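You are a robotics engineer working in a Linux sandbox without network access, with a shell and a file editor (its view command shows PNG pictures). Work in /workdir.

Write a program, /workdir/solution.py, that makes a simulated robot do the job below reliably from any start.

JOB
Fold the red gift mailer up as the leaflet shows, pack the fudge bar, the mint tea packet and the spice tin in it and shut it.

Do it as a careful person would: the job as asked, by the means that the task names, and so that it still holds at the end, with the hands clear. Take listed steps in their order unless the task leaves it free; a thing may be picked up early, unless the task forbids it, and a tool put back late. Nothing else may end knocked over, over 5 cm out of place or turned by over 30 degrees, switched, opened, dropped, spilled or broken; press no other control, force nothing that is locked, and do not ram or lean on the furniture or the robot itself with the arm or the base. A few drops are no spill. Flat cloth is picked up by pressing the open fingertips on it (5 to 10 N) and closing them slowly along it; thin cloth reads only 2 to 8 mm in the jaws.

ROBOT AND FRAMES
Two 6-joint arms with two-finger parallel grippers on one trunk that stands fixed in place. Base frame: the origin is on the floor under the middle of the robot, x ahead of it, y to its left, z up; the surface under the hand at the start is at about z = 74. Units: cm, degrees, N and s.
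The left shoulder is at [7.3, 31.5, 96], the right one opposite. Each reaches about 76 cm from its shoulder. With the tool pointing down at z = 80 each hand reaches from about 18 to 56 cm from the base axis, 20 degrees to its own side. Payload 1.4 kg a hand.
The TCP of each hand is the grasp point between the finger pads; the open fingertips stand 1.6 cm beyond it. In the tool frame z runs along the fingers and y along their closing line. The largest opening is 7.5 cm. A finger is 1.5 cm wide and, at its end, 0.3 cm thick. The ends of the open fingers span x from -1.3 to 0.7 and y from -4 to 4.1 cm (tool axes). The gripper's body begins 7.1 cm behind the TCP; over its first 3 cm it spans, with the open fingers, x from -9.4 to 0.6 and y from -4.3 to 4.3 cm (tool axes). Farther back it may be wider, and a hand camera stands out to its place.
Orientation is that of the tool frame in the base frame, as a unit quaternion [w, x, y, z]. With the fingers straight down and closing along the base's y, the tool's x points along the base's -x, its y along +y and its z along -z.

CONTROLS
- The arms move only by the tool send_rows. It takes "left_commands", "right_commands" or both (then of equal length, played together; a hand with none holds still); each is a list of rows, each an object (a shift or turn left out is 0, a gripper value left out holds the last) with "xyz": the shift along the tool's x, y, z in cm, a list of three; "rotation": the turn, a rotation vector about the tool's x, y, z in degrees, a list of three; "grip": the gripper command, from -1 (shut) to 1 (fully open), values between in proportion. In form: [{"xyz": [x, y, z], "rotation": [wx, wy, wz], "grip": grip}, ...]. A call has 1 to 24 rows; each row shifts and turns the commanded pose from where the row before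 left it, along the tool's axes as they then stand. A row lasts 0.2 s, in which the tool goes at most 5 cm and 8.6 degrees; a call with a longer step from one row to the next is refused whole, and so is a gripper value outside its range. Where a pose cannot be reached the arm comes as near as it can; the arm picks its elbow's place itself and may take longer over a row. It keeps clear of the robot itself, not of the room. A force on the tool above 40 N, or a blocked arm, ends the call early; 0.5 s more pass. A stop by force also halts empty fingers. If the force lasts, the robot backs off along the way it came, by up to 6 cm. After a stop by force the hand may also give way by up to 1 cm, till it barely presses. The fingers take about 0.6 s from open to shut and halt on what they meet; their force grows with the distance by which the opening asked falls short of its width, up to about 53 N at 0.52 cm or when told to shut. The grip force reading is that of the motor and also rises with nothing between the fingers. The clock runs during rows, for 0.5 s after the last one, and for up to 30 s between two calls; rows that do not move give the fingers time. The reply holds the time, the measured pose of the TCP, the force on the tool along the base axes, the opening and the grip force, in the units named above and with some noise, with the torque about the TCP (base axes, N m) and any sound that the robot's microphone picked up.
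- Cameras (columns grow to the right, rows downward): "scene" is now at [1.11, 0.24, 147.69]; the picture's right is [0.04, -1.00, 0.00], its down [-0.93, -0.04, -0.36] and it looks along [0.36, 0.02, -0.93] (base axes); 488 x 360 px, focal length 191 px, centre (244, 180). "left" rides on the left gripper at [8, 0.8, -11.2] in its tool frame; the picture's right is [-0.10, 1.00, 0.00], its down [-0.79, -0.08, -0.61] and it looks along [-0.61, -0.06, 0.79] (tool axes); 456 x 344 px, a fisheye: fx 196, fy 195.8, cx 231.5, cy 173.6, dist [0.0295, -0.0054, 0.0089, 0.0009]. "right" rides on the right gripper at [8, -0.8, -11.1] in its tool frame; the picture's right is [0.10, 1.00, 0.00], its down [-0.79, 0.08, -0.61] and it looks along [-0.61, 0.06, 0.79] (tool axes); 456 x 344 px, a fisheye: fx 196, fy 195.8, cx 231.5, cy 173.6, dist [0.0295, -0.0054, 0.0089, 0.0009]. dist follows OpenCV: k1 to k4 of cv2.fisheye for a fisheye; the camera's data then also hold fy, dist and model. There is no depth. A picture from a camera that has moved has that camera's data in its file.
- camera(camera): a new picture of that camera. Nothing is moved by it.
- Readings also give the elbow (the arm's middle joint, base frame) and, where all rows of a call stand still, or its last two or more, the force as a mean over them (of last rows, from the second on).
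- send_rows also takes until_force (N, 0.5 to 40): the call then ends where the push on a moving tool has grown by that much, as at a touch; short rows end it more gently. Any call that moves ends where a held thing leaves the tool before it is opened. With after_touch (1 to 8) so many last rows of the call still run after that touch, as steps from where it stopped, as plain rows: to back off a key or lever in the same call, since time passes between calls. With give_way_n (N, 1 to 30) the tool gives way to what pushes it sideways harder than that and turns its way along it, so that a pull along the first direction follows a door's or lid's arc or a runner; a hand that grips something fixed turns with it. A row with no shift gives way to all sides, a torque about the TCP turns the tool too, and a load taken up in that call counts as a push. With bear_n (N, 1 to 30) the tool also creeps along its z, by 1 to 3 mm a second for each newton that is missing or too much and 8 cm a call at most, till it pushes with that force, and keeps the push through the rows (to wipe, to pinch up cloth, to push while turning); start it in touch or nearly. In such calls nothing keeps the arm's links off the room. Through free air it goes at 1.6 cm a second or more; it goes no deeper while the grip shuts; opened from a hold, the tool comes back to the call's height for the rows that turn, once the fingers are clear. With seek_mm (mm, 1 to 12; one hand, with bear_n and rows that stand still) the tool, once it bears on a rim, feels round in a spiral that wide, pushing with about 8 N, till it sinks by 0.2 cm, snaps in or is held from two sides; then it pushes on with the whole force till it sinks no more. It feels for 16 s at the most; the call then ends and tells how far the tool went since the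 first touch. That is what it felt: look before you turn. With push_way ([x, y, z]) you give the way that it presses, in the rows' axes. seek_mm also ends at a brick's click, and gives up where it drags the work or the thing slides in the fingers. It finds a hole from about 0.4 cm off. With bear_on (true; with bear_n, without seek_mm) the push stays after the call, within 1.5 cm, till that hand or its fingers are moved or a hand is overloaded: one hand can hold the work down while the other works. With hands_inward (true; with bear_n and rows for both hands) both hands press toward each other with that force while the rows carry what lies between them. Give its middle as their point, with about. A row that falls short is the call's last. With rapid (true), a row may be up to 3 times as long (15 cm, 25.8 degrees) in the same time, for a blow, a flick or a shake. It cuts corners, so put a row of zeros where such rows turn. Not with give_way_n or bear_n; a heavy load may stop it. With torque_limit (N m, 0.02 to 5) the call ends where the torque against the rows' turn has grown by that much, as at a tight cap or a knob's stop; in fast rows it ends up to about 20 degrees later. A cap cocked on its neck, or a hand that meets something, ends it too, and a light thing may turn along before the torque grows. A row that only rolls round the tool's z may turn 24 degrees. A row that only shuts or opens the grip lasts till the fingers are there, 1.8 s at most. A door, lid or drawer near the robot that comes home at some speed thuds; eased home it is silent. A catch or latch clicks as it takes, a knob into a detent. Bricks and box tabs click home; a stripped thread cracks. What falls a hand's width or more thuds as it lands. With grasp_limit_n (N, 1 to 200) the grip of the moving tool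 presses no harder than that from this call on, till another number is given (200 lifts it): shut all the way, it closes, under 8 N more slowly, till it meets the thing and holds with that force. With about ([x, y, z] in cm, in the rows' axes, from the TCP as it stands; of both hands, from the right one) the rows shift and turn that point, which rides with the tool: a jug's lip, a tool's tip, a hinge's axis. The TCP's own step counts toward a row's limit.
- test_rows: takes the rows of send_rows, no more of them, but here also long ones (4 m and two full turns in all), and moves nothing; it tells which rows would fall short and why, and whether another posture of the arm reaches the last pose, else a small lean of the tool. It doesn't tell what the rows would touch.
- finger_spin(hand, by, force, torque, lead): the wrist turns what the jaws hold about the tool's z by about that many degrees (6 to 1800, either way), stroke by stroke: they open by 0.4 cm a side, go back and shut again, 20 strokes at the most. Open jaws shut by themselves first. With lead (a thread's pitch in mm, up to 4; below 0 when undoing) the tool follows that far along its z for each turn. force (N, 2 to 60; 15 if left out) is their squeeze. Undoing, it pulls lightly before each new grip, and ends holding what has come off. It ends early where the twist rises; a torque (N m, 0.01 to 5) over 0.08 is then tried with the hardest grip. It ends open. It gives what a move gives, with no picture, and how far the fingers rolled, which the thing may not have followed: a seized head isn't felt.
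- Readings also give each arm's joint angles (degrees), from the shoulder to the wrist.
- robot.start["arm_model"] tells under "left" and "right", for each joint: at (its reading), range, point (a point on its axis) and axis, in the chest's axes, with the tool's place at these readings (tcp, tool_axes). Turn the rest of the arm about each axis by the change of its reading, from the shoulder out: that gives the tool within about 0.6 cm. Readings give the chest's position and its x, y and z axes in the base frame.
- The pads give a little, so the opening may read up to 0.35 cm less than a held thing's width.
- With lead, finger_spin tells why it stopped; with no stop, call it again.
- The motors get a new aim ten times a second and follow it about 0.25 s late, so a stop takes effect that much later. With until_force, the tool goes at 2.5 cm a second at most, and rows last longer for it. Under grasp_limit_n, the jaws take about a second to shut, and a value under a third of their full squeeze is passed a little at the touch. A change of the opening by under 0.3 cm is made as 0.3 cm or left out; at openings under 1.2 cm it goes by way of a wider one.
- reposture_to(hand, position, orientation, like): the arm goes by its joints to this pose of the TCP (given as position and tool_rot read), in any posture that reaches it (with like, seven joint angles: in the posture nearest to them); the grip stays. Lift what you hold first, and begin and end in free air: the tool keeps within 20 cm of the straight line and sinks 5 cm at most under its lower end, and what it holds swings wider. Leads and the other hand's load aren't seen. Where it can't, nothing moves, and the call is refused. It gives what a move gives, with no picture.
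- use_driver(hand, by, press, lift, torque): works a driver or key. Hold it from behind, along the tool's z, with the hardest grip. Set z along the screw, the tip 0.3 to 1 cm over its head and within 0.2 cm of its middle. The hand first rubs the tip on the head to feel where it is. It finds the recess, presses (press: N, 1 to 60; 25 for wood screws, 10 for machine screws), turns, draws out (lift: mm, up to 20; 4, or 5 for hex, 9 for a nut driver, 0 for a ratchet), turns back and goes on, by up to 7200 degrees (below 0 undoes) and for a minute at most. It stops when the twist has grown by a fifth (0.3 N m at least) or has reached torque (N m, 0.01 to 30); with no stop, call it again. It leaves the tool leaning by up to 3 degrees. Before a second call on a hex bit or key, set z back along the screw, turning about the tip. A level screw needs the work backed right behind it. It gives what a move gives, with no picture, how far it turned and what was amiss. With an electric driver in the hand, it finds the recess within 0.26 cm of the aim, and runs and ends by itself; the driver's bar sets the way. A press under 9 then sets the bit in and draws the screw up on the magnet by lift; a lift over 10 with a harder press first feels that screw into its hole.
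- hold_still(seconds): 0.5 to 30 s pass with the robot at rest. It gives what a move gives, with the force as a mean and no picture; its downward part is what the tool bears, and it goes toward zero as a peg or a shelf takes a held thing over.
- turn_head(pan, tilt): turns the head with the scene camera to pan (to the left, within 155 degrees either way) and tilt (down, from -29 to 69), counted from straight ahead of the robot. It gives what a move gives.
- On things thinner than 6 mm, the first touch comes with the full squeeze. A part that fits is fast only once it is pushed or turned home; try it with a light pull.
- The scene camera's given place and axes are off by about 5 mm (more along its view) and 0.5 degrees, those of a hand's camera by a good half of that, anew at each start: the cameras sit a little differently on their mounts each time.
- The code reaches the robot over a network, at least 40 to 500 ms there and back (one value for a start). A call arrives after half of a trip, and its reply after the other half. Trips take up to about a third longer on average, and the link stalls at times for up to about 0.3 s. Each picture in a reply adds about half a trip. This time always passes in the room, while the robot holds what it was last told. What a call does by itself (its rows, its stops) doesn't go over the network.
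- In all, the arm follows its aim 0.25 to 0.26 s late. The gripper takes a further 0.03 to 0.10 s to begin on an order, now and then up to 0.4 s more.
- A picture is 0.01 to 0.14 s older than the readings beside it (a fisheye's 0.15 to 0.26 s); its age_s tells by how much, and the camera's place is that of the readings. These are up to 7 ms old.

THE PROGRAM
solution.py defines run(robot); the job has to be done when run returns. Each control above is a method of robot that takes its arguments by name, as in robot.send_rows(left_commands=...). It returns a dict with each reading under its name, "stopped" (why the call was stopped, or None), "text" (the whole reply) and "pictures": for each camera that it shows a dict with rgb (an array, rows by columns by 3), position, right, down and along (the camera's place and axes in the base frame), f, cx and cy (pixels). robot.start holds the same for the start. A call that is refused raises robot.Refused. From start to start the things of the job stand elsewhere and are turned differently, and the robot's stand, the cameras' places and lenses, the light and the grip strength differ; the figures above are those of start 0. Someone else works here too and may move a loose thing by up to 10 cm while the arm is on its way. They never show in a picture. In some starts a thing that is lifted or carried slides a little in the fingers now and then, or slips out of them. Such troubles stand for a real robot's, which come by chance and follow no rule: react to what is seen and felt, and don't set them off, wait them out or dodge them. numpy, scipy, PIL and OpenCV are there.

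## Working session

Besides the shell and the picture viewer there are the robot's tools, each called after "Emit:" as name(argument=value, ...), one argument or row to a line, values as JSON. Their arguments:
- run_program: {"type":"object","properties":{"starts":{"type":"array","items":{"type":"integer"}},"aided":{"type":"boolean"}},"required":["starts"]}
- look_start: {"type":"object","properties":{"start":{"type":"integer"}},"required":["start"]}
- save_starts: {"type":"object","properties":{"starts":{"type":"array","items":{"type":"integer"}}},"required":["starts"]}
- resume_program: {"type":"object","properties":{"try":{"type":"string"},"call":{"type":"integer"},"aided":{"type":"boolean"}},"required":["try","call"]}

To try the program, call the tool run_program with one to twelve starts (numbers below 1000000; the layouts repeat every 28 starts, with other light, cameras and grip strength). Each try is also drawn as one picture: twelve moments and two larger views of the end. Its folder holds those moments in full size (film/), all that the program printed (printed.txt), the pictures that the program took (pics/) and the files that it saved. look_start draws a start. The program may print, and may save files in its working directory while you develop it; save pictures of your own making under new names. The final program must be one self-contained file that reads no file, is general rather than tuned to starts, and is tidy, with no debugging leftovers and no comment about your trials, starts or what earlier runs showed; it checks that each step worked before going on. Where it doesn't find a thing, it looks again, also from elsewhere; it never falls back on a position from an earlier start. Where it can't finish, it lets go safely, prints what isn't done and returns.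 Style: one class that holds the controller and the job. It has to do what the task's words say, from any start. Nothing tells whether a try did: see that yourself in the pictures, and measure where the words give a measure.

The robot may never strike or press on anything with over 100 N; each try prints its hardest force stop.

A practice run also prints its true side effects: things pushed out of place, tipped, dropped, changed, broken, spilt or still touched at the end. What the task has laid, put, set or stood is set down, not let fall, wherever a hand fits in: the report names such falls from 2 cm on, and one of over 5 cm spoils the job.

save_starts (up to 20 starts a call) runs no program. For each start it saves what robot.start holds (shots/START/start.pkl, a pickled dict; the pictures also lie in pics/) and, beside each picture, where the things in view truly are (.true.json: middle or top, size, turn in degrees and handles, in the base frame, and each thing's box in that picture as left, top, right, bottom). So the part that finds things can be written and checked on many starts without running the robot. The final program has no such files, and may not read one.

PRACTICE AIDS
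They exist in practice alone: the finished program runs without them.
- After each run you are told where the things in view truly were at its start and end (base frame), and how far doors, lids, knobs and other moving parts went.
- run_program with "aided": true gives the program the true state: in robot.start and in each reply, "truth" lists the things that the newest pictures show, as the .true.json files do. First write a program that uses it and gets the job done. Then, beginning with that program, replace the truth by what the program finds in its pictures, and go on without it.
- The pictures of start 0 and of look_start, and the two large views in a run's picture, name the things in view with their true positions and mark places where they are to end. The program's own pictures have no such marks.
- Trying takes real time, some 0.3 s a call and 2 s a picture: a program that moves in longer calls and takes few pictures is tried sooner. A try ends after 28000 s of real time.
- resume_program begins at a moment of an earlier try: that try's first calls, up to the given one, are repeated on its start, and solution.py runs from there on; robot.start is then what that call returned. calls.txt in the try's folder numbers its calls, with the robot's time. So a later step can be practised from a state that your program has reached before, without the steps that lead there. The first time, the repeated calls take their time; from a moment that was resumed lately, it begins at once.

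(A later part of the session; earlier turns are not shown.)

View /workdir/v/a.png

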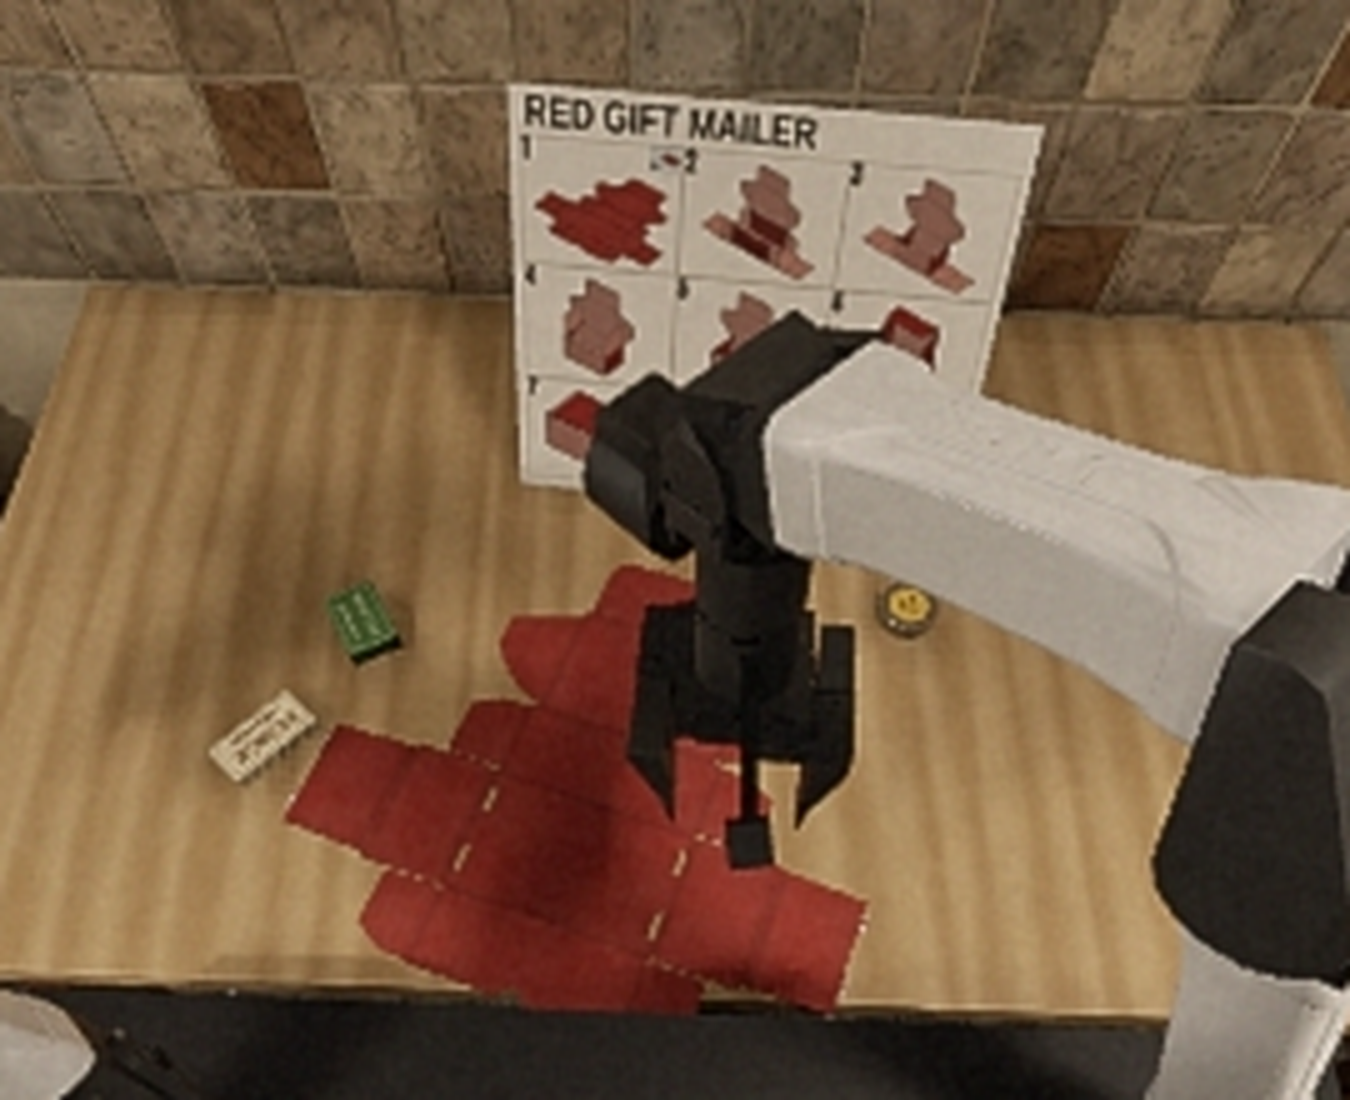

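View /workdir/v/b.png

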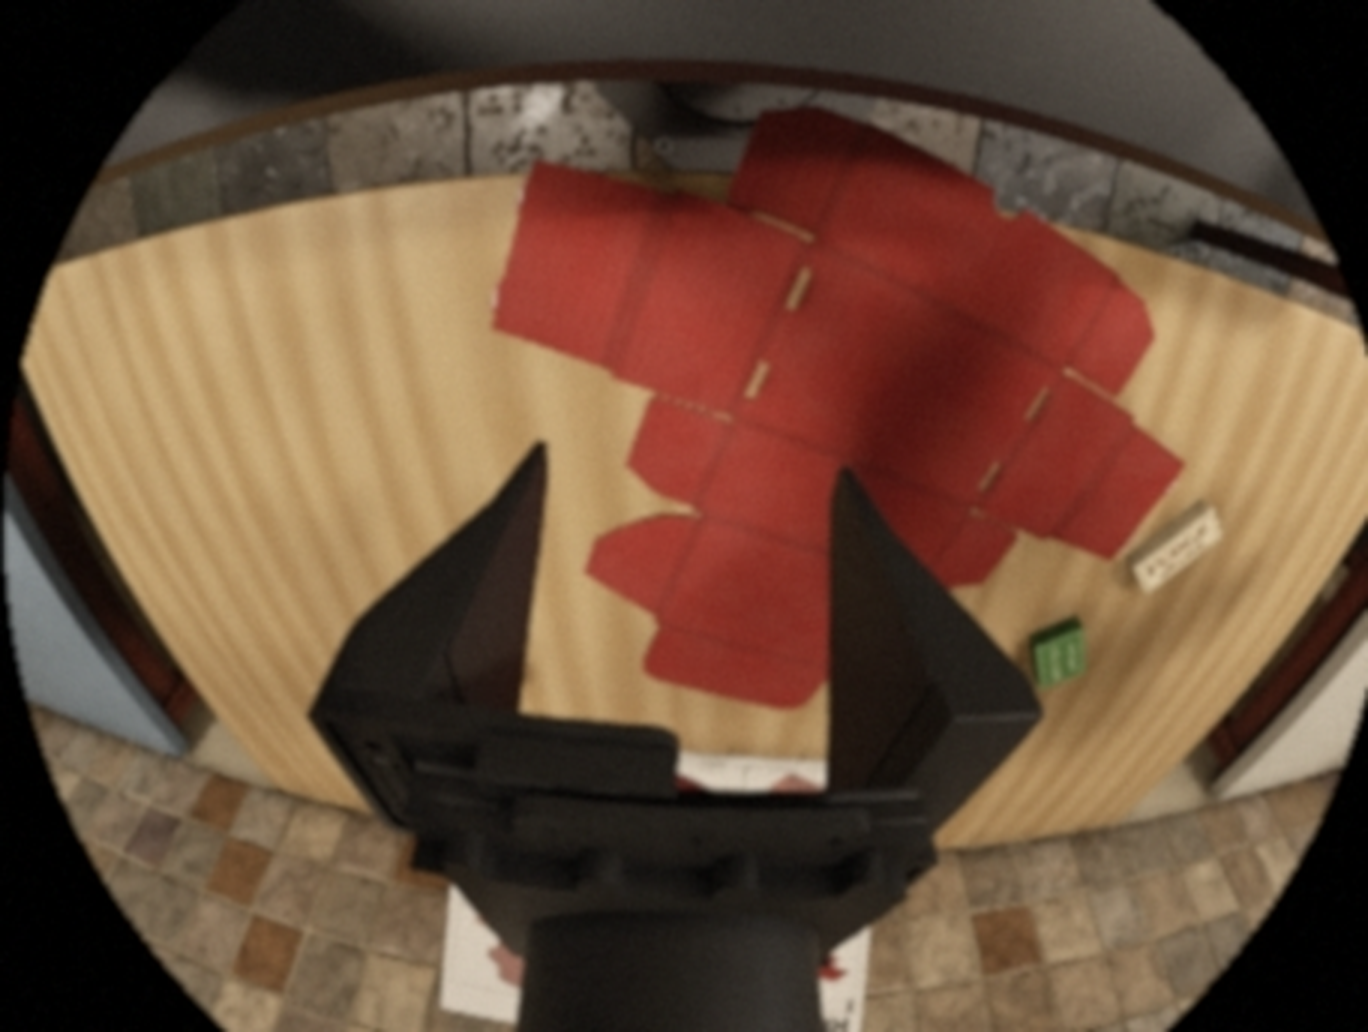

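View /workdir/v/c.png

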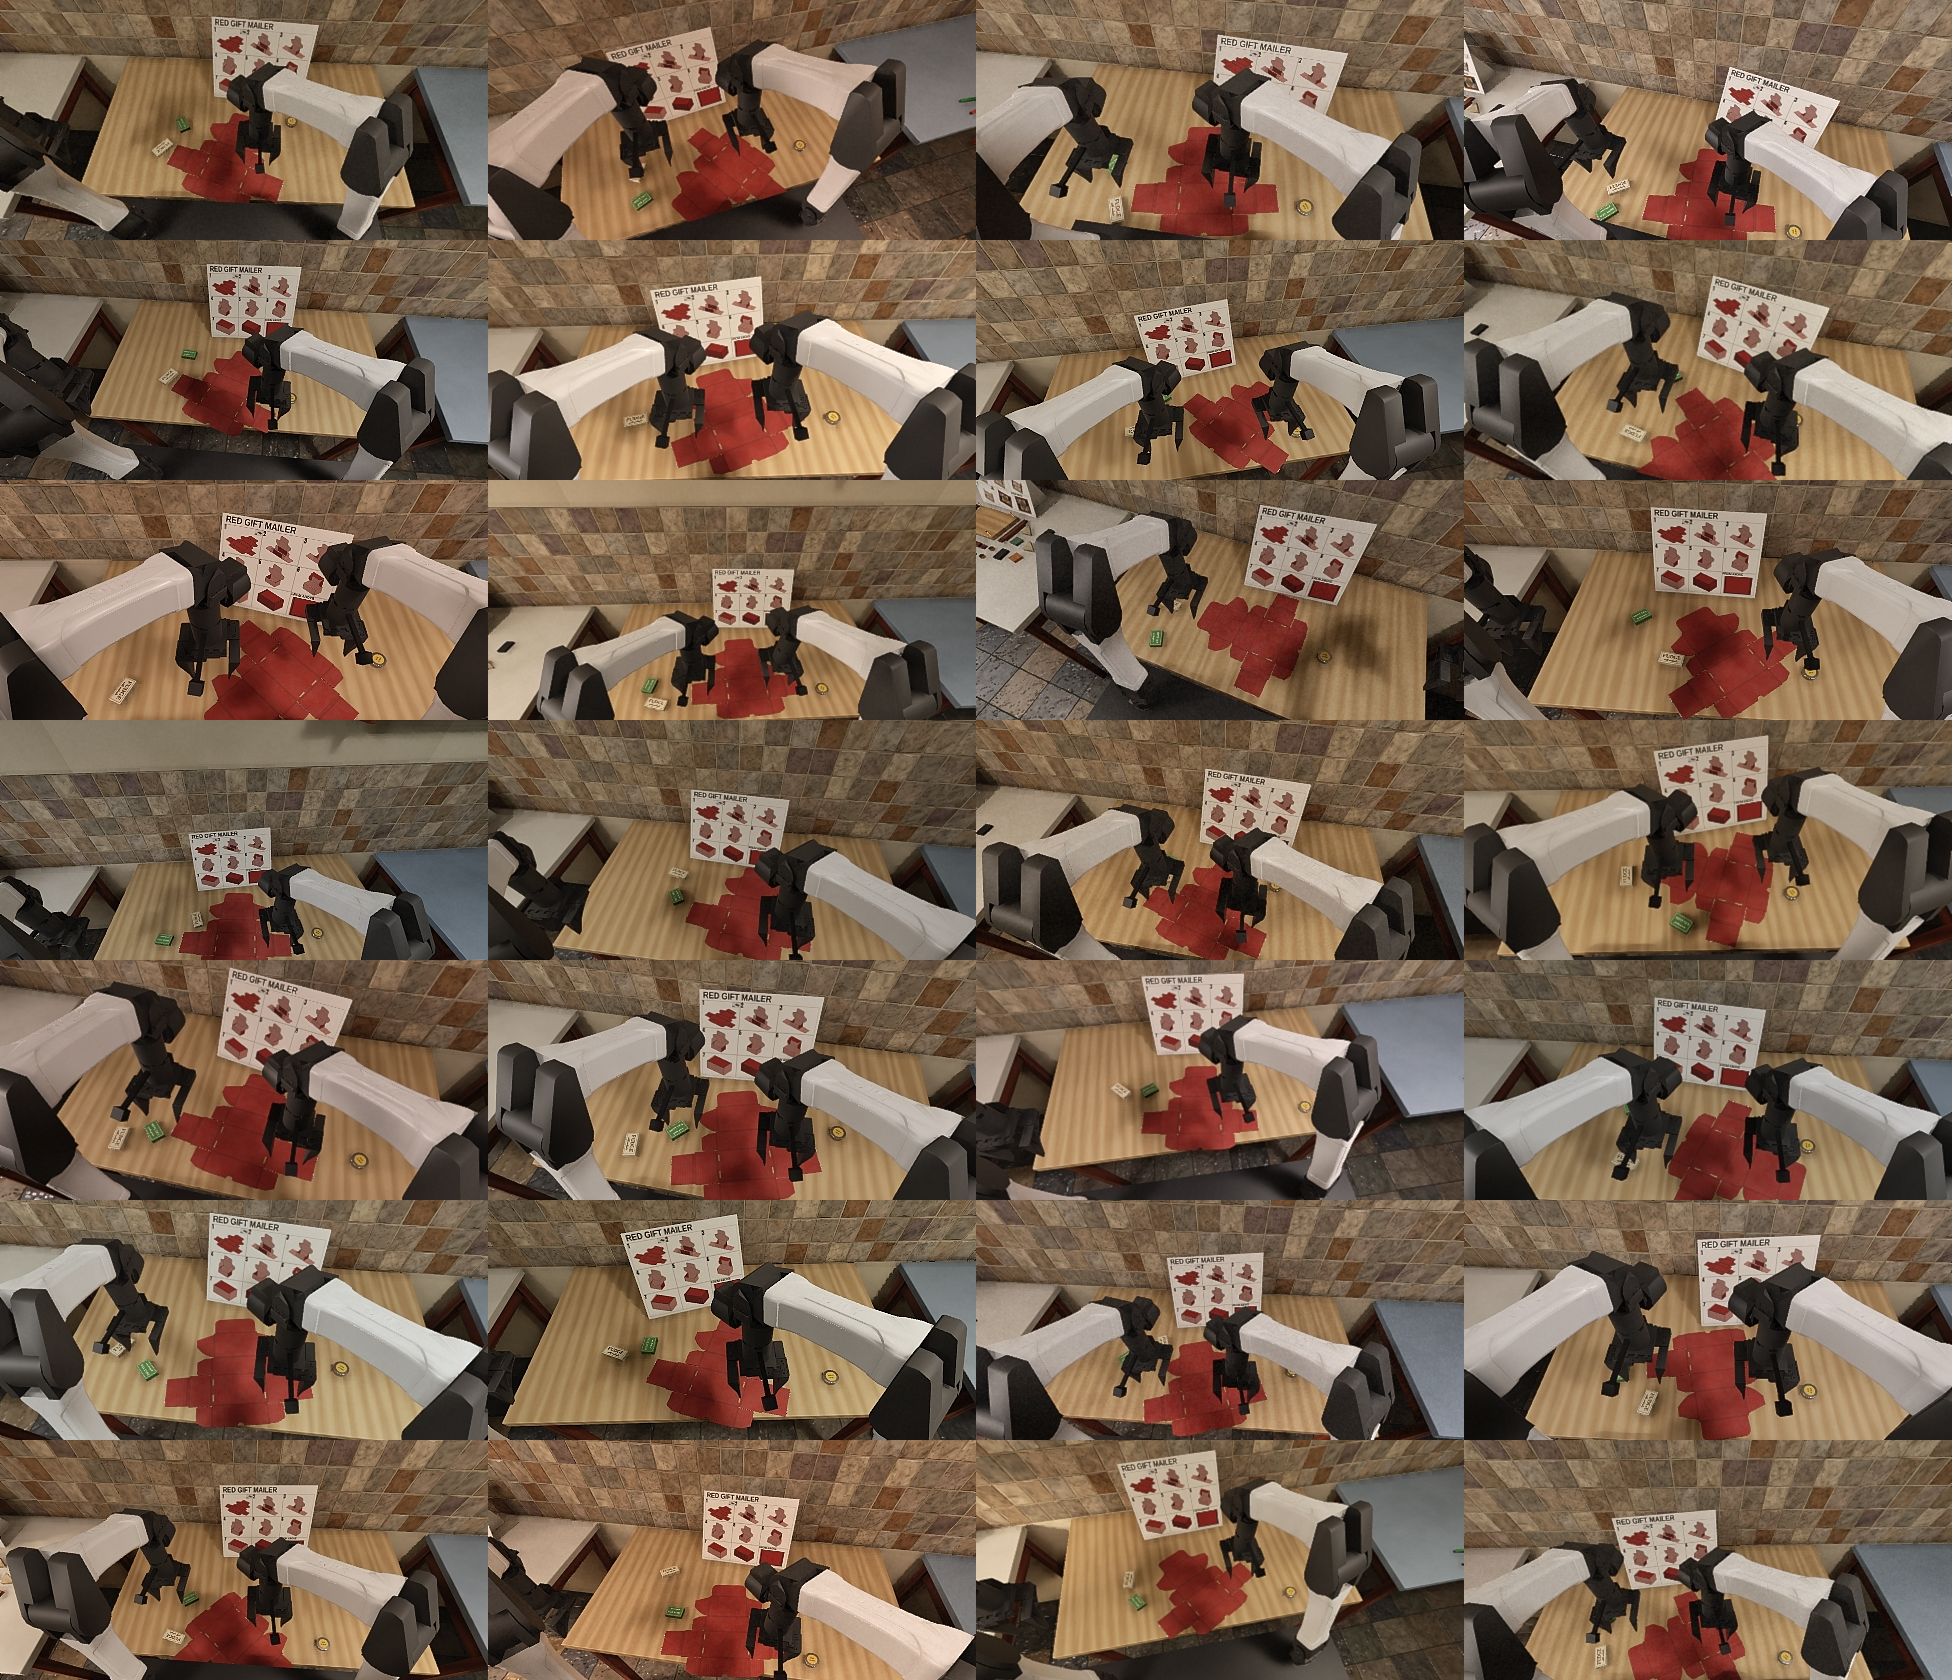

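```bash
cd /workdir; cat > geo.py <<'E'
import json,glob,numpy as np,collections
acc=collections.defaultdict(list)
for i in range(28):
    T={}
    for f in glob.glob(f'shots/{i}/pics/*.true.json'):
        for t in json.load(open(f))['things']: T[t['name']]=t
    m=T['red gift mailer']; c=np.array(m['centre'])
    a=np.radians(m['yaw'])
    # refine yaw
    R=np.array([[np.cos(a),-np.sin(a),0],[np.sin(a),np.cos(a),0],[0,0,1]])
    for n,t in T.items():
        if n.startswith('red gift mailer '):
            for k in('centre','top','pivot'):
                if k in t: acc[n,k].append((np.array(t[k])-c)@R)
            if 'axis' in t: acc[n,'axis'].append(np.array(t['axis'])@R)
            if 'handles' in t: acc[n,'handle'].append((np.array(t['handles'][0])-c)@R)
            if 'shut_open' in t: acc[n,'so'].append(t['shut_open']+[t['now']])
        elif n not in('red gift mailer','fudge bar','mint tea packet','spice tin'): print(i,t)
for k in sorted(acc):
    v=np.array(acc[k]); print(k[0][16:].ljust(20),k[1].ljust(7),len(v),v.mean(0).round(2),v.std(0).round(2))
E
python3 geo.py; python3 -c "
from PIL import Image
W=Image.new('RGB',(1500,800))
W.paste(Image.open('shots/11/pics/000_scene.png').crop((175,20,315,130)).resize((840,660),Image.LANCZOS),(0,0))
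W.paste(Image.open('shots/10/pics/000_scene.png').crop((260,15,410,135)).resize((750,600),Image.LANCZOS),(780,0))
W.save('v/a.png')"
```

```text
back wall            axis    24 [1. 0. 0.] [0.   0.01 0.  ]
back wall            centre  24 [0.01 9.32 0.  ] [0.07 0.04 0.  ]
back wall            pivot   24 [0.01 5.65 0.  ] [0.04 0.04 0.  ]
back wall            so      24 [90.  0.  0.] [0. 0. 0.]
front wall           axis    24 [-1. -0.  0.] [0.   0.01 0.  ]
front wall           centre  24 [-0.01 -9.28  0.  ] [0.06 0.02 0.  ]
front wall           pivot   24 [ 0.   -5.64  0.  ] [0.05 0.04 0.  ]
front wall           so      24 [90.  0.  0.] [0. 0. 0.]
inside               top     28 [0.  0.4 0.2] [0.04 0.03 0.  ]
left back ear        axis    20 [-0.  1.  0.] [0.01 0.   0.  ]
left back ear        centre  20 [-11.53   9.17   0.  ] [0.07 0.06 0.  ]
left back ear        handle  20 [-13.45   8.78   0.  ] [0.07 0.08 0.  ]
left back ear        pivot   20 [-9.    9.38  0.  ] [0.08 0.05 0.  ]
left back ear        so      20 [90.  0.  0.] [0. 0. 0.]
left front ear       axis    25 [-0.  1.  0.] [0.01 0.   0.  ]
left front ear       centre  25 [-11.52  -9.16   0.  ] [0.05 0.08 0.  ]
left front ear       handle  25 [-13.45  -8.77   0.  ] [0.04 0.09 0.  ]
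left front ear       pivot   25 [-8.98 -9.37  0.  ] [0.06 0.05 0.  ]
left front ear       so      25 [90.  0.  0.] [0. 0. 0.]
left inner wall      axis    16 [0. 1. 0.] [0.01 0.   0.  ]
left inner wall      centre  16 [-2.091e+01  2.000e-02  0.000e+00] [0.04 0.11 0.  ]
left inner wall      handle  16 [-2.374e+01  2.000e-02  0.000e+00] [0.04 0.14 0.  ]
left inner wall      pivot   16 [-17.31   0.02   0.  ] [0.04 0.09 0.  ]
left inner wall      so      16 [90.  0.  0.] [0. 0. 0.]
left lid wing        axis    11 [0. 1. 0.] [0.01 0.   0.  ]
left lid wing        centre  11 [-10.88  18.41   0.  ] [0.11 0.08 0.  ]
left lid wing        handle  11 [-13.77  19.46   0.  ] [0.12 0.07 0.  ]
left lid wing        pivot   11 [-8.19 18.29  0.  ] [0.1  0.06 0.  ]
left lid wing        so      11 [90.  0.  0.] [0. 0. 0.]
left outer wall      axis    26 [-0.  1.  0.] [0.01 0.   0.  ]
left outer wall      centre  26 [-13.  -0.   0.] [0.04 0.08 0.  ]
left outer wall      pivot   26 [-9.33 -0.    0.  ] [0.05 0.06 0.  ]
left outer wall      so      26 [90.  0.  0.] [0. 0. 0.]
left wall top        axis    19 [0. 1. 0.] [0.01 0.   0.  ]
left wall top        centre  19 [-16.98   0.     0.  ] [0.05 0.09 0.  ]
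left wall top        pivot   19 [-1.663e+01  1.000e-02  0.000e+00] [0.03 0.11 0.  ]
left wall top        so      19 [90.  0.  0.] [0. 0. 0.]
lid                  axis    13 [ 1. -0.  0.] [0.   0.01 0.  ]
lid                  centre  13 [ 0.02 18.46  0.  ] [0.09 0.05 0.  ]
lid                  pivot   13 [ 0.   12.95  0.  ] [0.08 0.03 0.  ]
lid                  so      13 [90.  0.  0.] [0. 0. 0.]
right back ear       axis    19 [ 0. -1.  0.] [0.01 0.   0.  ]
right back ear       centre  19 [11.51  9.17  0.  ] [0.06 0.05 0.  ]
right back ear       handle  19 [13.42  8.79  0.  ] [0.06 0.07 0.  ]
right back ear       pivot   19 [8.98 9.38 0.  ] [0.07 0.05 0.  ]
right back ear       so      19 [90.  0.  0.] [0. 0. 0.]
right front ear      axis    22 [ 0. -1.  0.] [0.01 0.   0.  ]
right front ear      centre  22 [11.51 -9.15  0.  ] [0.04 0.06 0.  ]
right front ear      handle  22 [13.44 -8.76  0.  ] [0.04 0.07 0.  ]
right front ear      pivot   22 [ 8.99 -9.37  0.  ] [0.04 0.05 0.  ]
right front ear      so      22 [90.  0.  0.] [0. 0. 0.]
right inner wall     axis    22 [ 0. -1.  0.] [0.01 0.   0.  ]
right inner wall     centre  22 [2.091e+01 1.000e-02 0.000e+00] [0.04 0.09 0.  ]
right inner wall     handle  22 [2.373e+01 1.000e-02 0.000e+00] [0.04 0.11 0.  ]
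right inner wall     pivot   22 [1.73e+01 1.00e-02 0.00e+00] [0.04 0.08 0.  ]
right inner wall     so      22 [90.  0.  0.] [0. 0. 0.]
right lid wing       axis    14 [ 0. -1.  0.] [0.01 0.   0.  ]
right lid wing       centre  14 [10.91 18.43  0.  ] [0.1  0.06 0.  ]
right lid wing       handle  14 [13.77 19.46  0.  ] [0.11 0.07 0.  ]
right lid wing       pivot   14 [ 8.19 18.29  0.  ] [0.09 0.06 0.  ]
right lid wing       so      14 [90.  0.  0.] [0. 0. 0.]
right outer wall     axis    22 [ 0. -1.  0.] [0.01 0.   0.  ]
right outer wall     centre  22 [1.299e+01 1.000e-02 0.000e+00] [0.04 0.06 0.  ]
right outer wall     pivot   22 [9.33 0.01 0.  ] [0.04 0.06 0.  ]
right outer wall     so      22 [90.  0.  0.] [0. 0. 0.]
right wall top       axis    22 [ 0. -1.  0.] [0.01 0.   0.  ]
right wall top       centre  22 [16.98  0.    0.  ] [0.04 0.08 0.  ]
right wall top       pivot   22 [1.662e+01 1.000e-02 0.000e+00] [0.04 0.08 0.  ]
right wall top       so      22 [90.  0.  0.] [0. 0. 0.]
tuck flap            axis    9 [ 1. -0.  0.] [0.   0.01 0.  ]
tuck flap            centre  9 [ 0.05 27.21  0.  ] [0.16 0.04 0.  ]
tuck flap            handle  9 [ 0.06 29.72  0.  ] [0.16 0.03 0.  ]
tuck flap            pivot   9 [ 0.05 23.91  0.  ] [0.13 0.04 0.  ]
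tuck flap            so      9 [90.  0.  0.] [0. 0. 0.]
```

View /workdir/v/a.png

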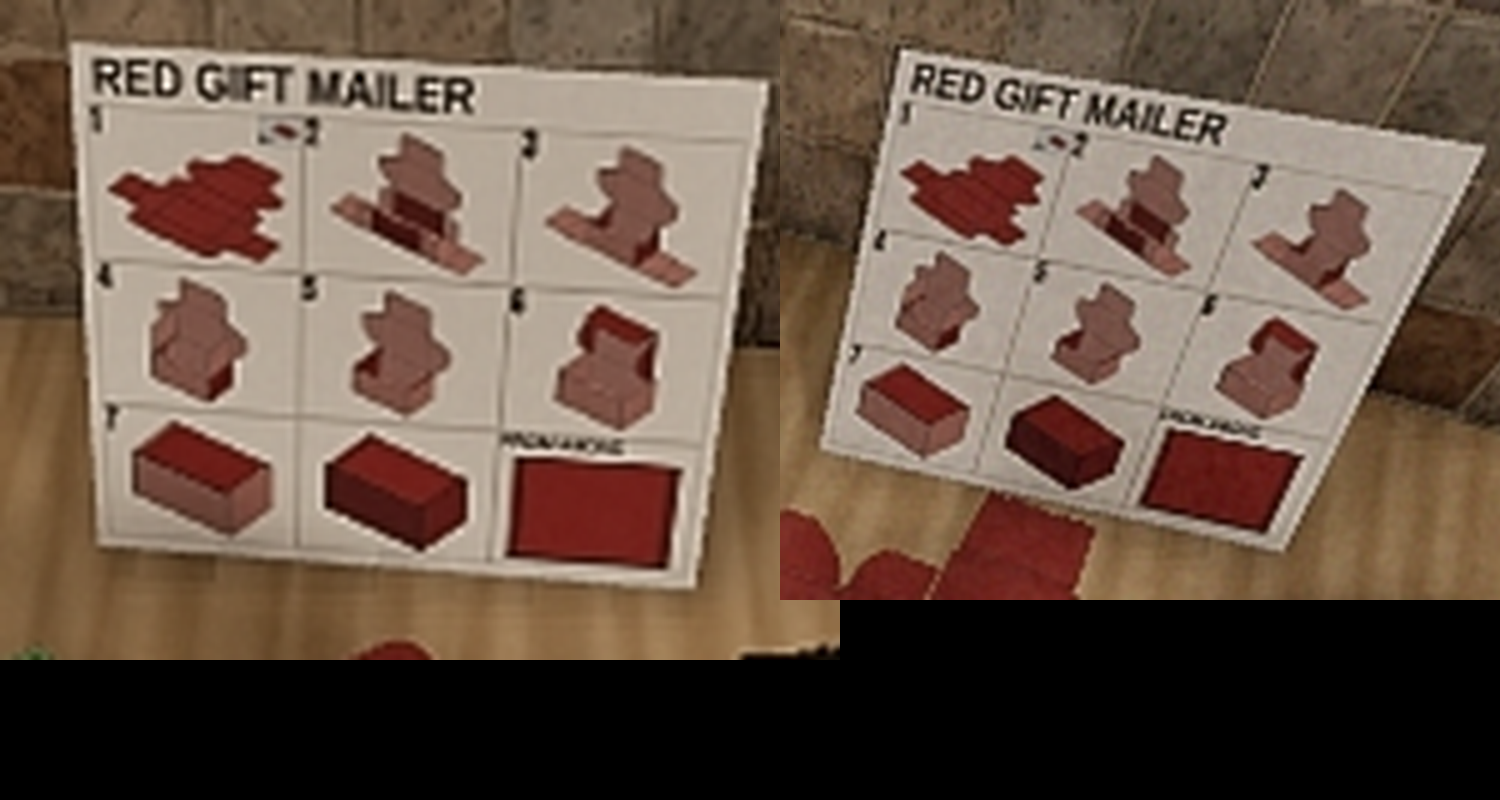

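```bash
cd /workdir; python3 -c "
import numpy,scipy,cv2,PIL;print(numpy.__version__,scipy.__version__,cv2.__version__,PIL.__version__)
try:
    import matplotlib;print('mpl')
except Exception as e: print(e)
"; which gcc g++ cc
cat > solution.py <<'E'
import numpy as np, os, time
from scipy.spatial.transform import Rotation as Ro
def q2R(q): return Ro.from_quat([q[1],q[2],q[3],q[0]]).as_matrix()
def run(robot):
    print(os.getcwd(), os.path.exists('/workdir/geo.py'))
    s=robot.start
    print(s.keys())
    print(s.get('truth'))
    def show(r,h='right'):
        print(r['time'],r[h+'_position'],r[h+'_tool_rot'],r[h+'_wrist_force'],r[h+'_gripper_width'],r[h+'_joint angles'],r['stopped'],list(r.get('pictures',{})), len(r.get('truth',[]) or []))
    t=time.time()
    r=robot.send_rows(right_commands=[{'xyz':[0,0,0]}]); print(r['text']); print(r.keys()); print(time.time()-t)
    for i in range(3):
        r=robot.send_rows(right_commands=[{'xyz':[0,0,0]}]); show(r)
    for i in range(3):
        r=robot.send_rows(right_commands=[{'xyz':[0,0,2]}]*2); show(r)
    for i in range(4):
        r=robot.send_rows(right_commands=[{'xyz':[0,0.2,0]}]); show(r)
    for i in range(4):
        r=robot.send_rows(right_commands=[{'xyz':[0,-0.2,0]}]); show(r)
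    for i in range(3):
        r=robot.send_rows(right_commands=[{'xyz':[0,0,-2]}]*2); show(r)
    r=robot.hold_still(seconds=1); show(r)
    print(time.time()-t)
    r=robot.test_rows(right_commands=[{'xyz':[-60,0,0]}]); print(r)
    r=robot.send_rows(right_commands=[{'xyz':[-4,0,0]}]*6); show(r)
    r=robot.send_rows(right_commands=[{'rotation':[0,8,0]}]*4); show(r)
    r=robot.camera(camera='right'); print(r.keys(), r['text'])
    r=robot.camera(camera='scene')
    print(time.time()-t)
E
```

```text
2.3.5 1.16.1 4.12.0 12.3.0
No module named 'matplotlib'which: no gcc in (/usr/local/sbin:/usr/local/bin:/usr/sbin:/usr/bin:/sbin:/bin)
which: no g++ in (/usr/local/sbin:/usr/local/bin:/usr/sbin:/usr/bin:/sbin:/bin)
which: no cc in (/usr/local/sbin:/usr/local/bin:/usr/sbin:/usr/bin:/sbin:/bin)
```

Emit:
run_program(
  starts=[0],
  aided=true,
)

```text
start 0: the program ran to its end; ended at 22 s after 24 calls; force stops 0; side effects: none; picture: runs/003_start0/film.png
truly, at the start (base frame, cm): red gift mailer middle [32.0, 9.2, 74.1], turned -108.0 degrees; fudge bar middle [42.1, 36.6, 74.9], turned 139.0 degrees; red gift mailer inside top [32.4, 9.0, 74.3], turned -108.0 degrees; mint tea packet middle [54.6, 30.0, 74.9], turned -149.0 degrees; spice tin middle [58.2, -20.1, 74.9], turned -178.0 degrees; red gift mailer right outer wall middle [28.0, -3.2, 74.1], turned to -0.0 degrees (shut 90.0, open 0.0); red gift mailer right wall top middle [26.8, -7.0, 74.1], turned to 0.0 degrees (shut 90.0, open 0.0); red gift mailer right inner wall middle [25.6, -10.7, 74.1], turned to 0.0 degrees (shut 90.0, open 0.0); red gift mailer right front ear middle [19.7, 1.0, 74.1], turned to -0.0 degrees (shut 90.0, open 0.0); red gift mailer right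 back ear middle [37.2, -4.6, 74.1], turned to 0.0 degrees (shut 90.0, open 0.0); red gift mailer front wall middle [23.2, 12.0, 74.1], turned to -0.0 degrees (shut 90.0, open 0.0); red gift mailer back wall middle [40.9, 6.3, 74.1], turned to -0.0 degrees (shut 90.0, open 0.0); red gift mailer right lid wing middle [46.2, -6.9, 74.1], turned to 0.0 degrees (shut 90.0, open 0.0); red gift mailer lid middle [49.6, 3.5, 74.1], turned to -0.0 degrees (shut 90.0, open 0.0); red gift mailer left front ear middle [26.8, 22.9, 74.1], turned to -0.0 degrees (shut 90.0, open 0.0); red gift mailer left outer wall middle [36.0, 21.5, 74.1], turned to -0.0 degrees (shut 90.0, open 0.0)
truly, at the end (base frame, cm): red gift mailer middle [32.0, 9.2, 74.1], turned -108.0 degrees; fudge bar middle [42.1, 36.6, 74.9], turned 139.0 degrees; red gift mailer inside top [32.4, 9.0, 74.3], turned -108.0 degrees; mint tea packet middle [54.6, 30.0, 74.9], turned -149.0 degrees; spice tin middle [58.2, -20.1, 74.9], turned -178.0 degrees; red gift mailer right back ear middle [37.2, -4.6, 74.1], turned to 0.0 degrees (shut 90.0, open 0.0); red gift mailer right lid wing middle [46.2, -6.9, 74.1], turned to 0.0 degrees (shut 90.0, open 0.0); red gift mailer back wall middle [40.9, 6.3, 74.1], turned to -0.0 degrees (shut 90.0, open 0.0); red gift mailer lid middle [49.6, 3.5, 74.1], turned to -0.0 degrees (shut 90.0, open 0.0); red gift mailer right outer wall middle [28.0, -3.2, 74.1], turned to -0.0 degrees (shut 90.0, open 0.0); red gift mailer right wall top middle [26.8, -7.0, 74.1], turned to 0.0 degrees (shut 90.0, open 0.0); red gift mailer right inner wall middle [25.6, -10.7, 74.1], turned to 0.0 degrees (shut 90.0, open 0.0); red gift mailer tuck flap middle [57.9, 0.8, 74.1],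 turned to -0.0 degrees (shut 90.0, open 0.0); red gift mailer left back ear middle [44.3, 17.3, 74.1], turned to 0.0 degrees (shut 90.0, open 0.0); red gift mailer right front ear middle [19.7, 1.0, 74.1], turned to -0.0 degrees (shut 90.0, open 0.0); red gift mailer left lid wing middle [52.9, 13.9, 74.1], turned to 0.0 degrees (shut 90.0, open 0.0)
truly, parts that move: red gift mailer right outer wall turns from 90 (shut) to 0 (open) degrees: -0 at the start, -0 to -0 on the way, -0 at the end; red gift mailer right wall top turns from 90 (shut) to 0 (open) degrees: 0 at the start, 0 to 0 on the way, 0 at the end; red gift mailer right inner wall turns from 90 (shut) to 0 (open) degrees: 0 at the start, 0 to 0 on the way, 0 at the end; red gift mailer right front ear turns from 90 (shut) to 0 (open) degrees: -0 at the start, -0 to -0 on the way, -0 at the end; red gift mailer right back ear turns from 90 (shut) to 0 (open) degrees: 0 at the start, 0 to 0 on the way, 0 at the end; red gift mailer front wall turns from 90 (shut) to 0 (open) degrees: -0 at the start, -0 to -0 on the way, -0 at the end; red gift mailer back wall turns from 90 (shut) to 0 (open) degrees: -0 at the start, -0 to -0 on the way, -0 at the end; red gift mailer right lid wing turns from 90 (shut) to 0 (open) degrees: 0 at the start, 0 to 0 on the way, 0 at the end
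], 'moves': 'turns', 'axis': [-0.95, 0.31, 0.0], 'pivot': [29.1, 0.3, 74.1], 'now': -0.0, 'shut_open': [90.0, 0.0]}, {'name': 'red gift mailer right wall top', 'centre': [26.8, -7.0, 74.1], 'moves': 'turns', 'axis': [-0.95, 0.31, 0.0], 'pivot': [26.9, -6.7, 74.1], 'now': 0.0, 'shut_open': [90.0, 0.0]}, {'name': 'red gift mailer right inner wall', 'centre': [25.6, -10.7, 74.1], 'handles': [[24.7, -13.4, 74.1]], 'moves': 'turns', 'axis': [-0.95, 0.31, 0.0], 'pivot': [26.7, -7.3, 74.1], 'now': 0.0, 'shut_open': [90.0, 0.0]}, {'name': 'red gift mailer right front ear', 'centre': [19.7, 1.0, 74.1], 'handles': [[19.5, -0.9, 74.1]], 'moves': 'turns', 'axis': [-0.95, 0.31, 0.0], 'pivot': [20.3, 3.5, 74.1], 'now': -0.0, 'shut_open': [90.0, 0.0]}, {'name': 'red gift mailer right back ear', 'centre': [37.2, -4.6, 74.1], 'handles': [[36.2, -6.3, 74.1]], 'moves': 'turns', 'axis': [-0.95, 0.31, 0.0], 'pivot': [38.2, -2.3, 74.1], 'now': 0.0, 'shut_open': [90.0, 0.0]}, {'name': 'red gift mailer front wall', 'centre': [23.2, 12.0, 74.1], 'moves': 'turns', 'axis': [0.31, 0.95, 0.0], 'pivot': [26.6, 10.9, 74.1], 'now': -0.0, 'shut_open': [90.0, 0.0]}, {'name': 'red gift mailer back wall', 'centre': [40.9, 6.3, 74.1], 'moves': 'turns', 'axis': [-0.31, -0.95, 0.0], 'pivot': [37.4, 7.4, 74.1], 'now': -0.0, 'shut_open': [90.0, 0.0]}, {'name': 'red gift mailer right lid wing', 'centre': [46.2, -6.9, 74.1], 'handles': [[46.3, -9.9, 74.1]], 'moves': 'turns', 'axis': [-0.95, 0.31, 0.0], 'pivot': [46.9, -4.3, 74.1], 'now': 0.0, 'shut_open': [90.0, 0.0]}, {'name': 'red gift mailer lid', 'centre': [49.6, 3.5, 74.1], 'moves': 'turns', 'axis': [-0.31, -0.95, 0.0], 'pivot': [44.3, 5.2, 74.1], 'now': -0.0, 'shut_open': [90.0, 0.0]}, {'name': 'red gift mailer left front ear', 'centre': [26.8, 22.9, 74.1],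 'handles': [[27.8, 24.7, 74.1]], 'moves': 'turns', 'axis': [0.95, -0.31, 0.0], 'pivot': [25.9, 20.6, 74.1], 'now': -0.0, 'shut_open': [90.0, 0.0]}, {'name': 'red gift mailer left outer wall', 'centre': [36.0, 21.5, 74.1], 'moves': 'turns', 'axis': [0.95, -0.31, 0.0], 'pivot': [34.9, 18.0, 74.1], 'now': -0.0, 'shut_open': [90.0, 0.0]}], 'pictures': {}}
20.8 [39.48, -1.62, 95.24] [0.021, -0.002, 1.0, 0.018] [-9.1, -6.1, -4.2] 7.5 [36.8, 47.2, 0.0, 44.0, 85.6, 89.8, 36.5] None [] 16
21.7 [39.5, -1.62, 95.26] [0.022, -0.004, 1.0, 0.018] [-1.0, -1.1, 1.5] 7.5 [36.8, 47.3, 0.0, 43.8, 85.7, 89.8, 36.3] None [] 16
dict_keys(['stopped', 'text', 'taken', 'truth', 'pictures']) taken
10.6642587184906
```

```bash
cd /workdir; ls -R runs; cut -c1-330 runs/003_start0/printed.txt; cat runs/003_start0/calls.txt | head -30
```

```text
runs:
003_start0

runs/003_start0:
calls.txt
film
film.png
pics
printed.txt
solution.py

runs/003_start0/film:
00_0s.png
01_0s.png
02_6s.png
03_6s.png
04_11s.png
05_11s.png
06_17s.png
07_17s.png
08_22s.png
09_22s.png
10_22s.png
11_22s.png

runs/003_start0/pics:
000_left.json
000_left.png
000_right.json
000_right.png
000_scene.json
000_scene.png
026_right.json
026_right.png
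027_scene.json
027_scene.png
/workdir/runs/003_start0 True
dict_keys(['stopped', 'text', 'time', 'left_position', 'left_tool_rot', 'left_wrist_force', 'left_moment', 'left_gripper_width', 'left_finger_force', 'left_joint angles', 'left_elbow', 'right_position', 'right_tool_rot', 'right_wrist_force', 'right_moment', 'right_gripper_width', 'right_finger_force', 'right_joint angles', 'righ
[{'name': 'red gift mailer', 'centre': [32.0, 9.2, 74.1], 'size': [18.6, 11.3, 0.3], 'yaw': -108.0, 'tilt': 0, 'foot_top_z': [74.0, 74.3]}, {'name': 'fudge bar', 'centre': [42.1, 36.6, 74.9], 'size': [8.5, 4.2, 1.8], 'yaw': 139.0, 'tilt': 0, 'foot_top_z': [74.0, 75.8]}, {'name': 'red gift mailer inside', 'top': [32.4, 9.0, 74.3]
time: 0.8
left_position: [25.06, 58.92, 95.09]
left_tool_rot: [-0.001, -0.005, 1.0, 0.007]
left_wrist_force: [0.1, 0.6, 0.1]
left_mean force: [-0.28, 0.1, -0.04]
left_moment: [-0.01, 0.0, 0.0]
left_gripper_width: 7.5
left_finger_force: 0.1
left_joint angles: [-50.7, 21.9, 0.0, 85.1, 72.5, 90.6, -50.1]
left_elbow: [13.51, 39.2, 120.48]
right_position: [26.95, -2.26, 95.09]
right_tool_rot: [-0.002, -0.009, 1.0, 0.003]
right_wrist_force: [-0.1, 0.1, -0.3]
right_mean force: [-0.26, 0.31, 0.11]
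right_moment: [0.0, 0.03, 0.02]
right_gripper_width: 7.5
right_finger_force: 0.0
right_joint angles: [47.5, 23.1, 0.0, 83.3, 73.4, 89.6, 46.5]
right_elbow: [14.41, -20.89, 120.29]
right joints allow a turn about the tool's z of: [70.0, -170.0]
chest position: [-0.01, -0.0, 96.02]
chest axes: [[1.0, 0.0, 0.0], [0.0, 1.0, 0.0], [0.0, 0.0, 1.0]]
head pan, tilt: [2.4, 68.8]
dict_keys(['stopped', 'text', 'time', 'left_position', 'left_tool_rot', 'left_wrist_force', 'left_mean force', 'left_moment', 'left_gripper_width', 'left_finger_force', 'left_joint angles', 'left_elbow', 'right_position', 'right_tool_rot', 'right_wrist_force', 'right_mean force', 'right_moment', 'right_gripper_width', 'right_fin
0.3743777275085449
1.7 [26.95, -2.26, 95.09] [-0.002, -0.009, 1.0, 0.003] [-0.3, 0.1, -0.4] 7.5 [47.5, 23.1, 0.0, 83.3, 73.4, 89.6, 46.5] None [] 16
2.6 [26.95, -2.26, 95.09] [-0.002, -0.009, 1.0, 0.003] [0.3, 0.4, -0.1] 7.5 [47.5, 23.1, 0.0, 83.3, 73.4, 89.6, 46.5] None [] 16
3.5 [26.95, -2.26, 95.09] [-0.002, -0.009, 1.0, 0.003] [-0.4, 0.2, 0.1] 7.5 [47.5, 23.1, 0.0, 83.3, 73.4, 89.6, 46.5] None [] 16
4.6 [26.79, -2.39, 91.93] [-0.001, -0.008, 1.0, 0.004] [-0.6, 0.1, 1.6] 7.5 [47.5, 23.3, 0.0, 90.3, 66.2, 89.6, 46.6] None [] 16
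5.7 [26.83, -2.25, 87.75] [-0.002, -0.008, 1.0, 0.003] [0.4, 0.6, 1.6] 7.5 [47.6, 26.0, 0.0, 96.2, 57.7, 89.6, 46.7] None [] 16
6.8 [26.74, -2.27, 83.72] [-0.003, -0.008, 1.0, 0.002] [0.0, 0.9, 1.6] 7.5 [47.7, 29.4, 0.0, 100.9, 49.7, 89.6, 46.8] None [] 16
7.7 [26.96, -1.93, 83.68] [0.003, -0.008, 1.0, 0.008] [-2.5, -0.9, 1.8] 7.5 [47.8, 29.4, 0.0, 100.9, 48.8, 89.6, 46.9] None [] 16
8.6 [26.87, -1.91, 83.59] [0.002, -0.009, 1.0, 0.007] [-2.2, -2.9, 1.8] 7.5 [47.9, 29.6, 0.0, 100.9, 48.9, 89.6, 46.9] None [] 16
9.5 [26.83, -1.88, 83.5] [0.0, -0.01, 1.0, 0.005] [-3.4, -4.1, 1.3] 7.5 [48.0, 29.8, 0.0, 100.9, 48.9, 89.6, 46.9] None [] 16
10.4 [26.87, -1.83, 83.41] [0.0, -0.01, 1.0, 0.005] [-4.5, -5.5, 0.7] 7.5 [48.0, 30.1, 0.0, 100.6, 48.9, 89.6, 46.9] None [] 16
11.4 [26.88, -1.82, 83.42] [0.0, -0.01, 1.0, 0.005] [-3.5, -5.2, -0.2] 7.5 [48.0, 30.1, 0.0, 100.5, 48.9, 89.6, 46.9] None [] 16
12.3 [26.93, -1.82, 83.42] [0.001, -0.01, 1.0, 0.006] [-1.8, -1.7, 0.5] 7.5 [48.0, 30.1, 0.0, 100.6, 48.9, 89.6, 46.9] None [] 16
13.2 [26.97, -1.87, 83.41] [0.001, -0.008, 1.0, 0.006] [0.6, 0.2, 0.9] 7.5 [47.8, 30.0, 0.0, 100.6, 48.8, 89.6, 46.9] None [] 16
14.1 [26.99, -1.93, 83.38] [0.0, -0.008, 1.0, 0.005] [1.7, 2.6, 2.3] 7.5 [47.7, 30.0, 0.0, 100.7, 48.8, 89.6, 46.9] None [] 16
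15.2 [26.88, -2.17, 86.25] [-0.004, -0.008, 1.0, 0.002] [-0.7, 0.2, -3.4] 7.5 [47.7, 27.6, 0.0, 97.5, 55.1, 89.6, 46.8] None [] 16
16.4 [26.96, -2.13, 90.2] [-0.004, -0.009, 1.0, 0.002] [0.9, -0.6, -2.2] 7.5 [47.6, 25.1, 0.0, 91.8, 63.3, 89.6, 46.7] None [] 16
17.4 [27.01, -2.1, 94.18] [-0.004, -0.009, 1.0, 0.002] [0.3, 0.6, -2.5] 7.5 [47.6, 23.9, 0.0, 84.3, 71.9, 89.6, 46.6] None [] 16
19.1 [26.75, -2.4, 94.26] [-0.009, -0.009, 1.0, -0.004] [1.1, 0.3, -3.1] 7.5 [47.6, 23.9, 0.0, 84.3, 72.9, 89.6, 46.6] None [] 16
8.566877841949463
{'stopped': None, 'text': 'right hand would fall short: row 1 (row 1: joint 4 at its end (1 is at the shoulder); short by 48.6 cm and 0.0 degrees; no clear posture reaches the last pose from here)', 'right hand would fall short': 'row 1 (row 1: joint 4 at its end (1 is at the shoulder); short by 48.6 cm and 0.0 degrees; no clear
20.8 [39.48, -1.62, 95.24] [0.021, -0.002, 1.0, 0.018] [-9.1, -6.1, -4.2] 7.5 [36.8, 47.2, 0.0, 44.0, 85.6, 89.8, 36.5] None [] 16
21.7 [39.5, -1.62, 95.26] [0.022, -0.004, 1.0, 0.018] [-1.0, -1.1, 1.5] 7.5 [36.8, 47.3, 0.0, 43.8, 85.7, 89.8, 36.3] None [] 16
dict_keys(['stopped', 'text', 'taken', 'truth', 'pictures']) taken
10.6642587184906
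1 0.8 s send_rows
2 1.7 s send_rows
3 2.6 s send_rows
4 3.5 s send_rows
5 4.6 s send_rows
6 5.7 s send_rows
7 6.8 s send_rows
8 7.7 s send_rows
9 8.6 s send_rows
10 9.5 s send_rows
11 10.4 s send_rows
12 11.4 s send_rows
13 12.3 s send_rows
14 13.2 s send_rows
15 14.1 s send_rows
16 15.2 s send_rows
17 16.4 s send_rows
18 17.4 s send_rows
19 19.1 s hold_still
20 19.3 s test_rows
21 20.8 s send_rows
22 21.7 s send_rows
23 21.9 s camera
24 22.2 s camera
```

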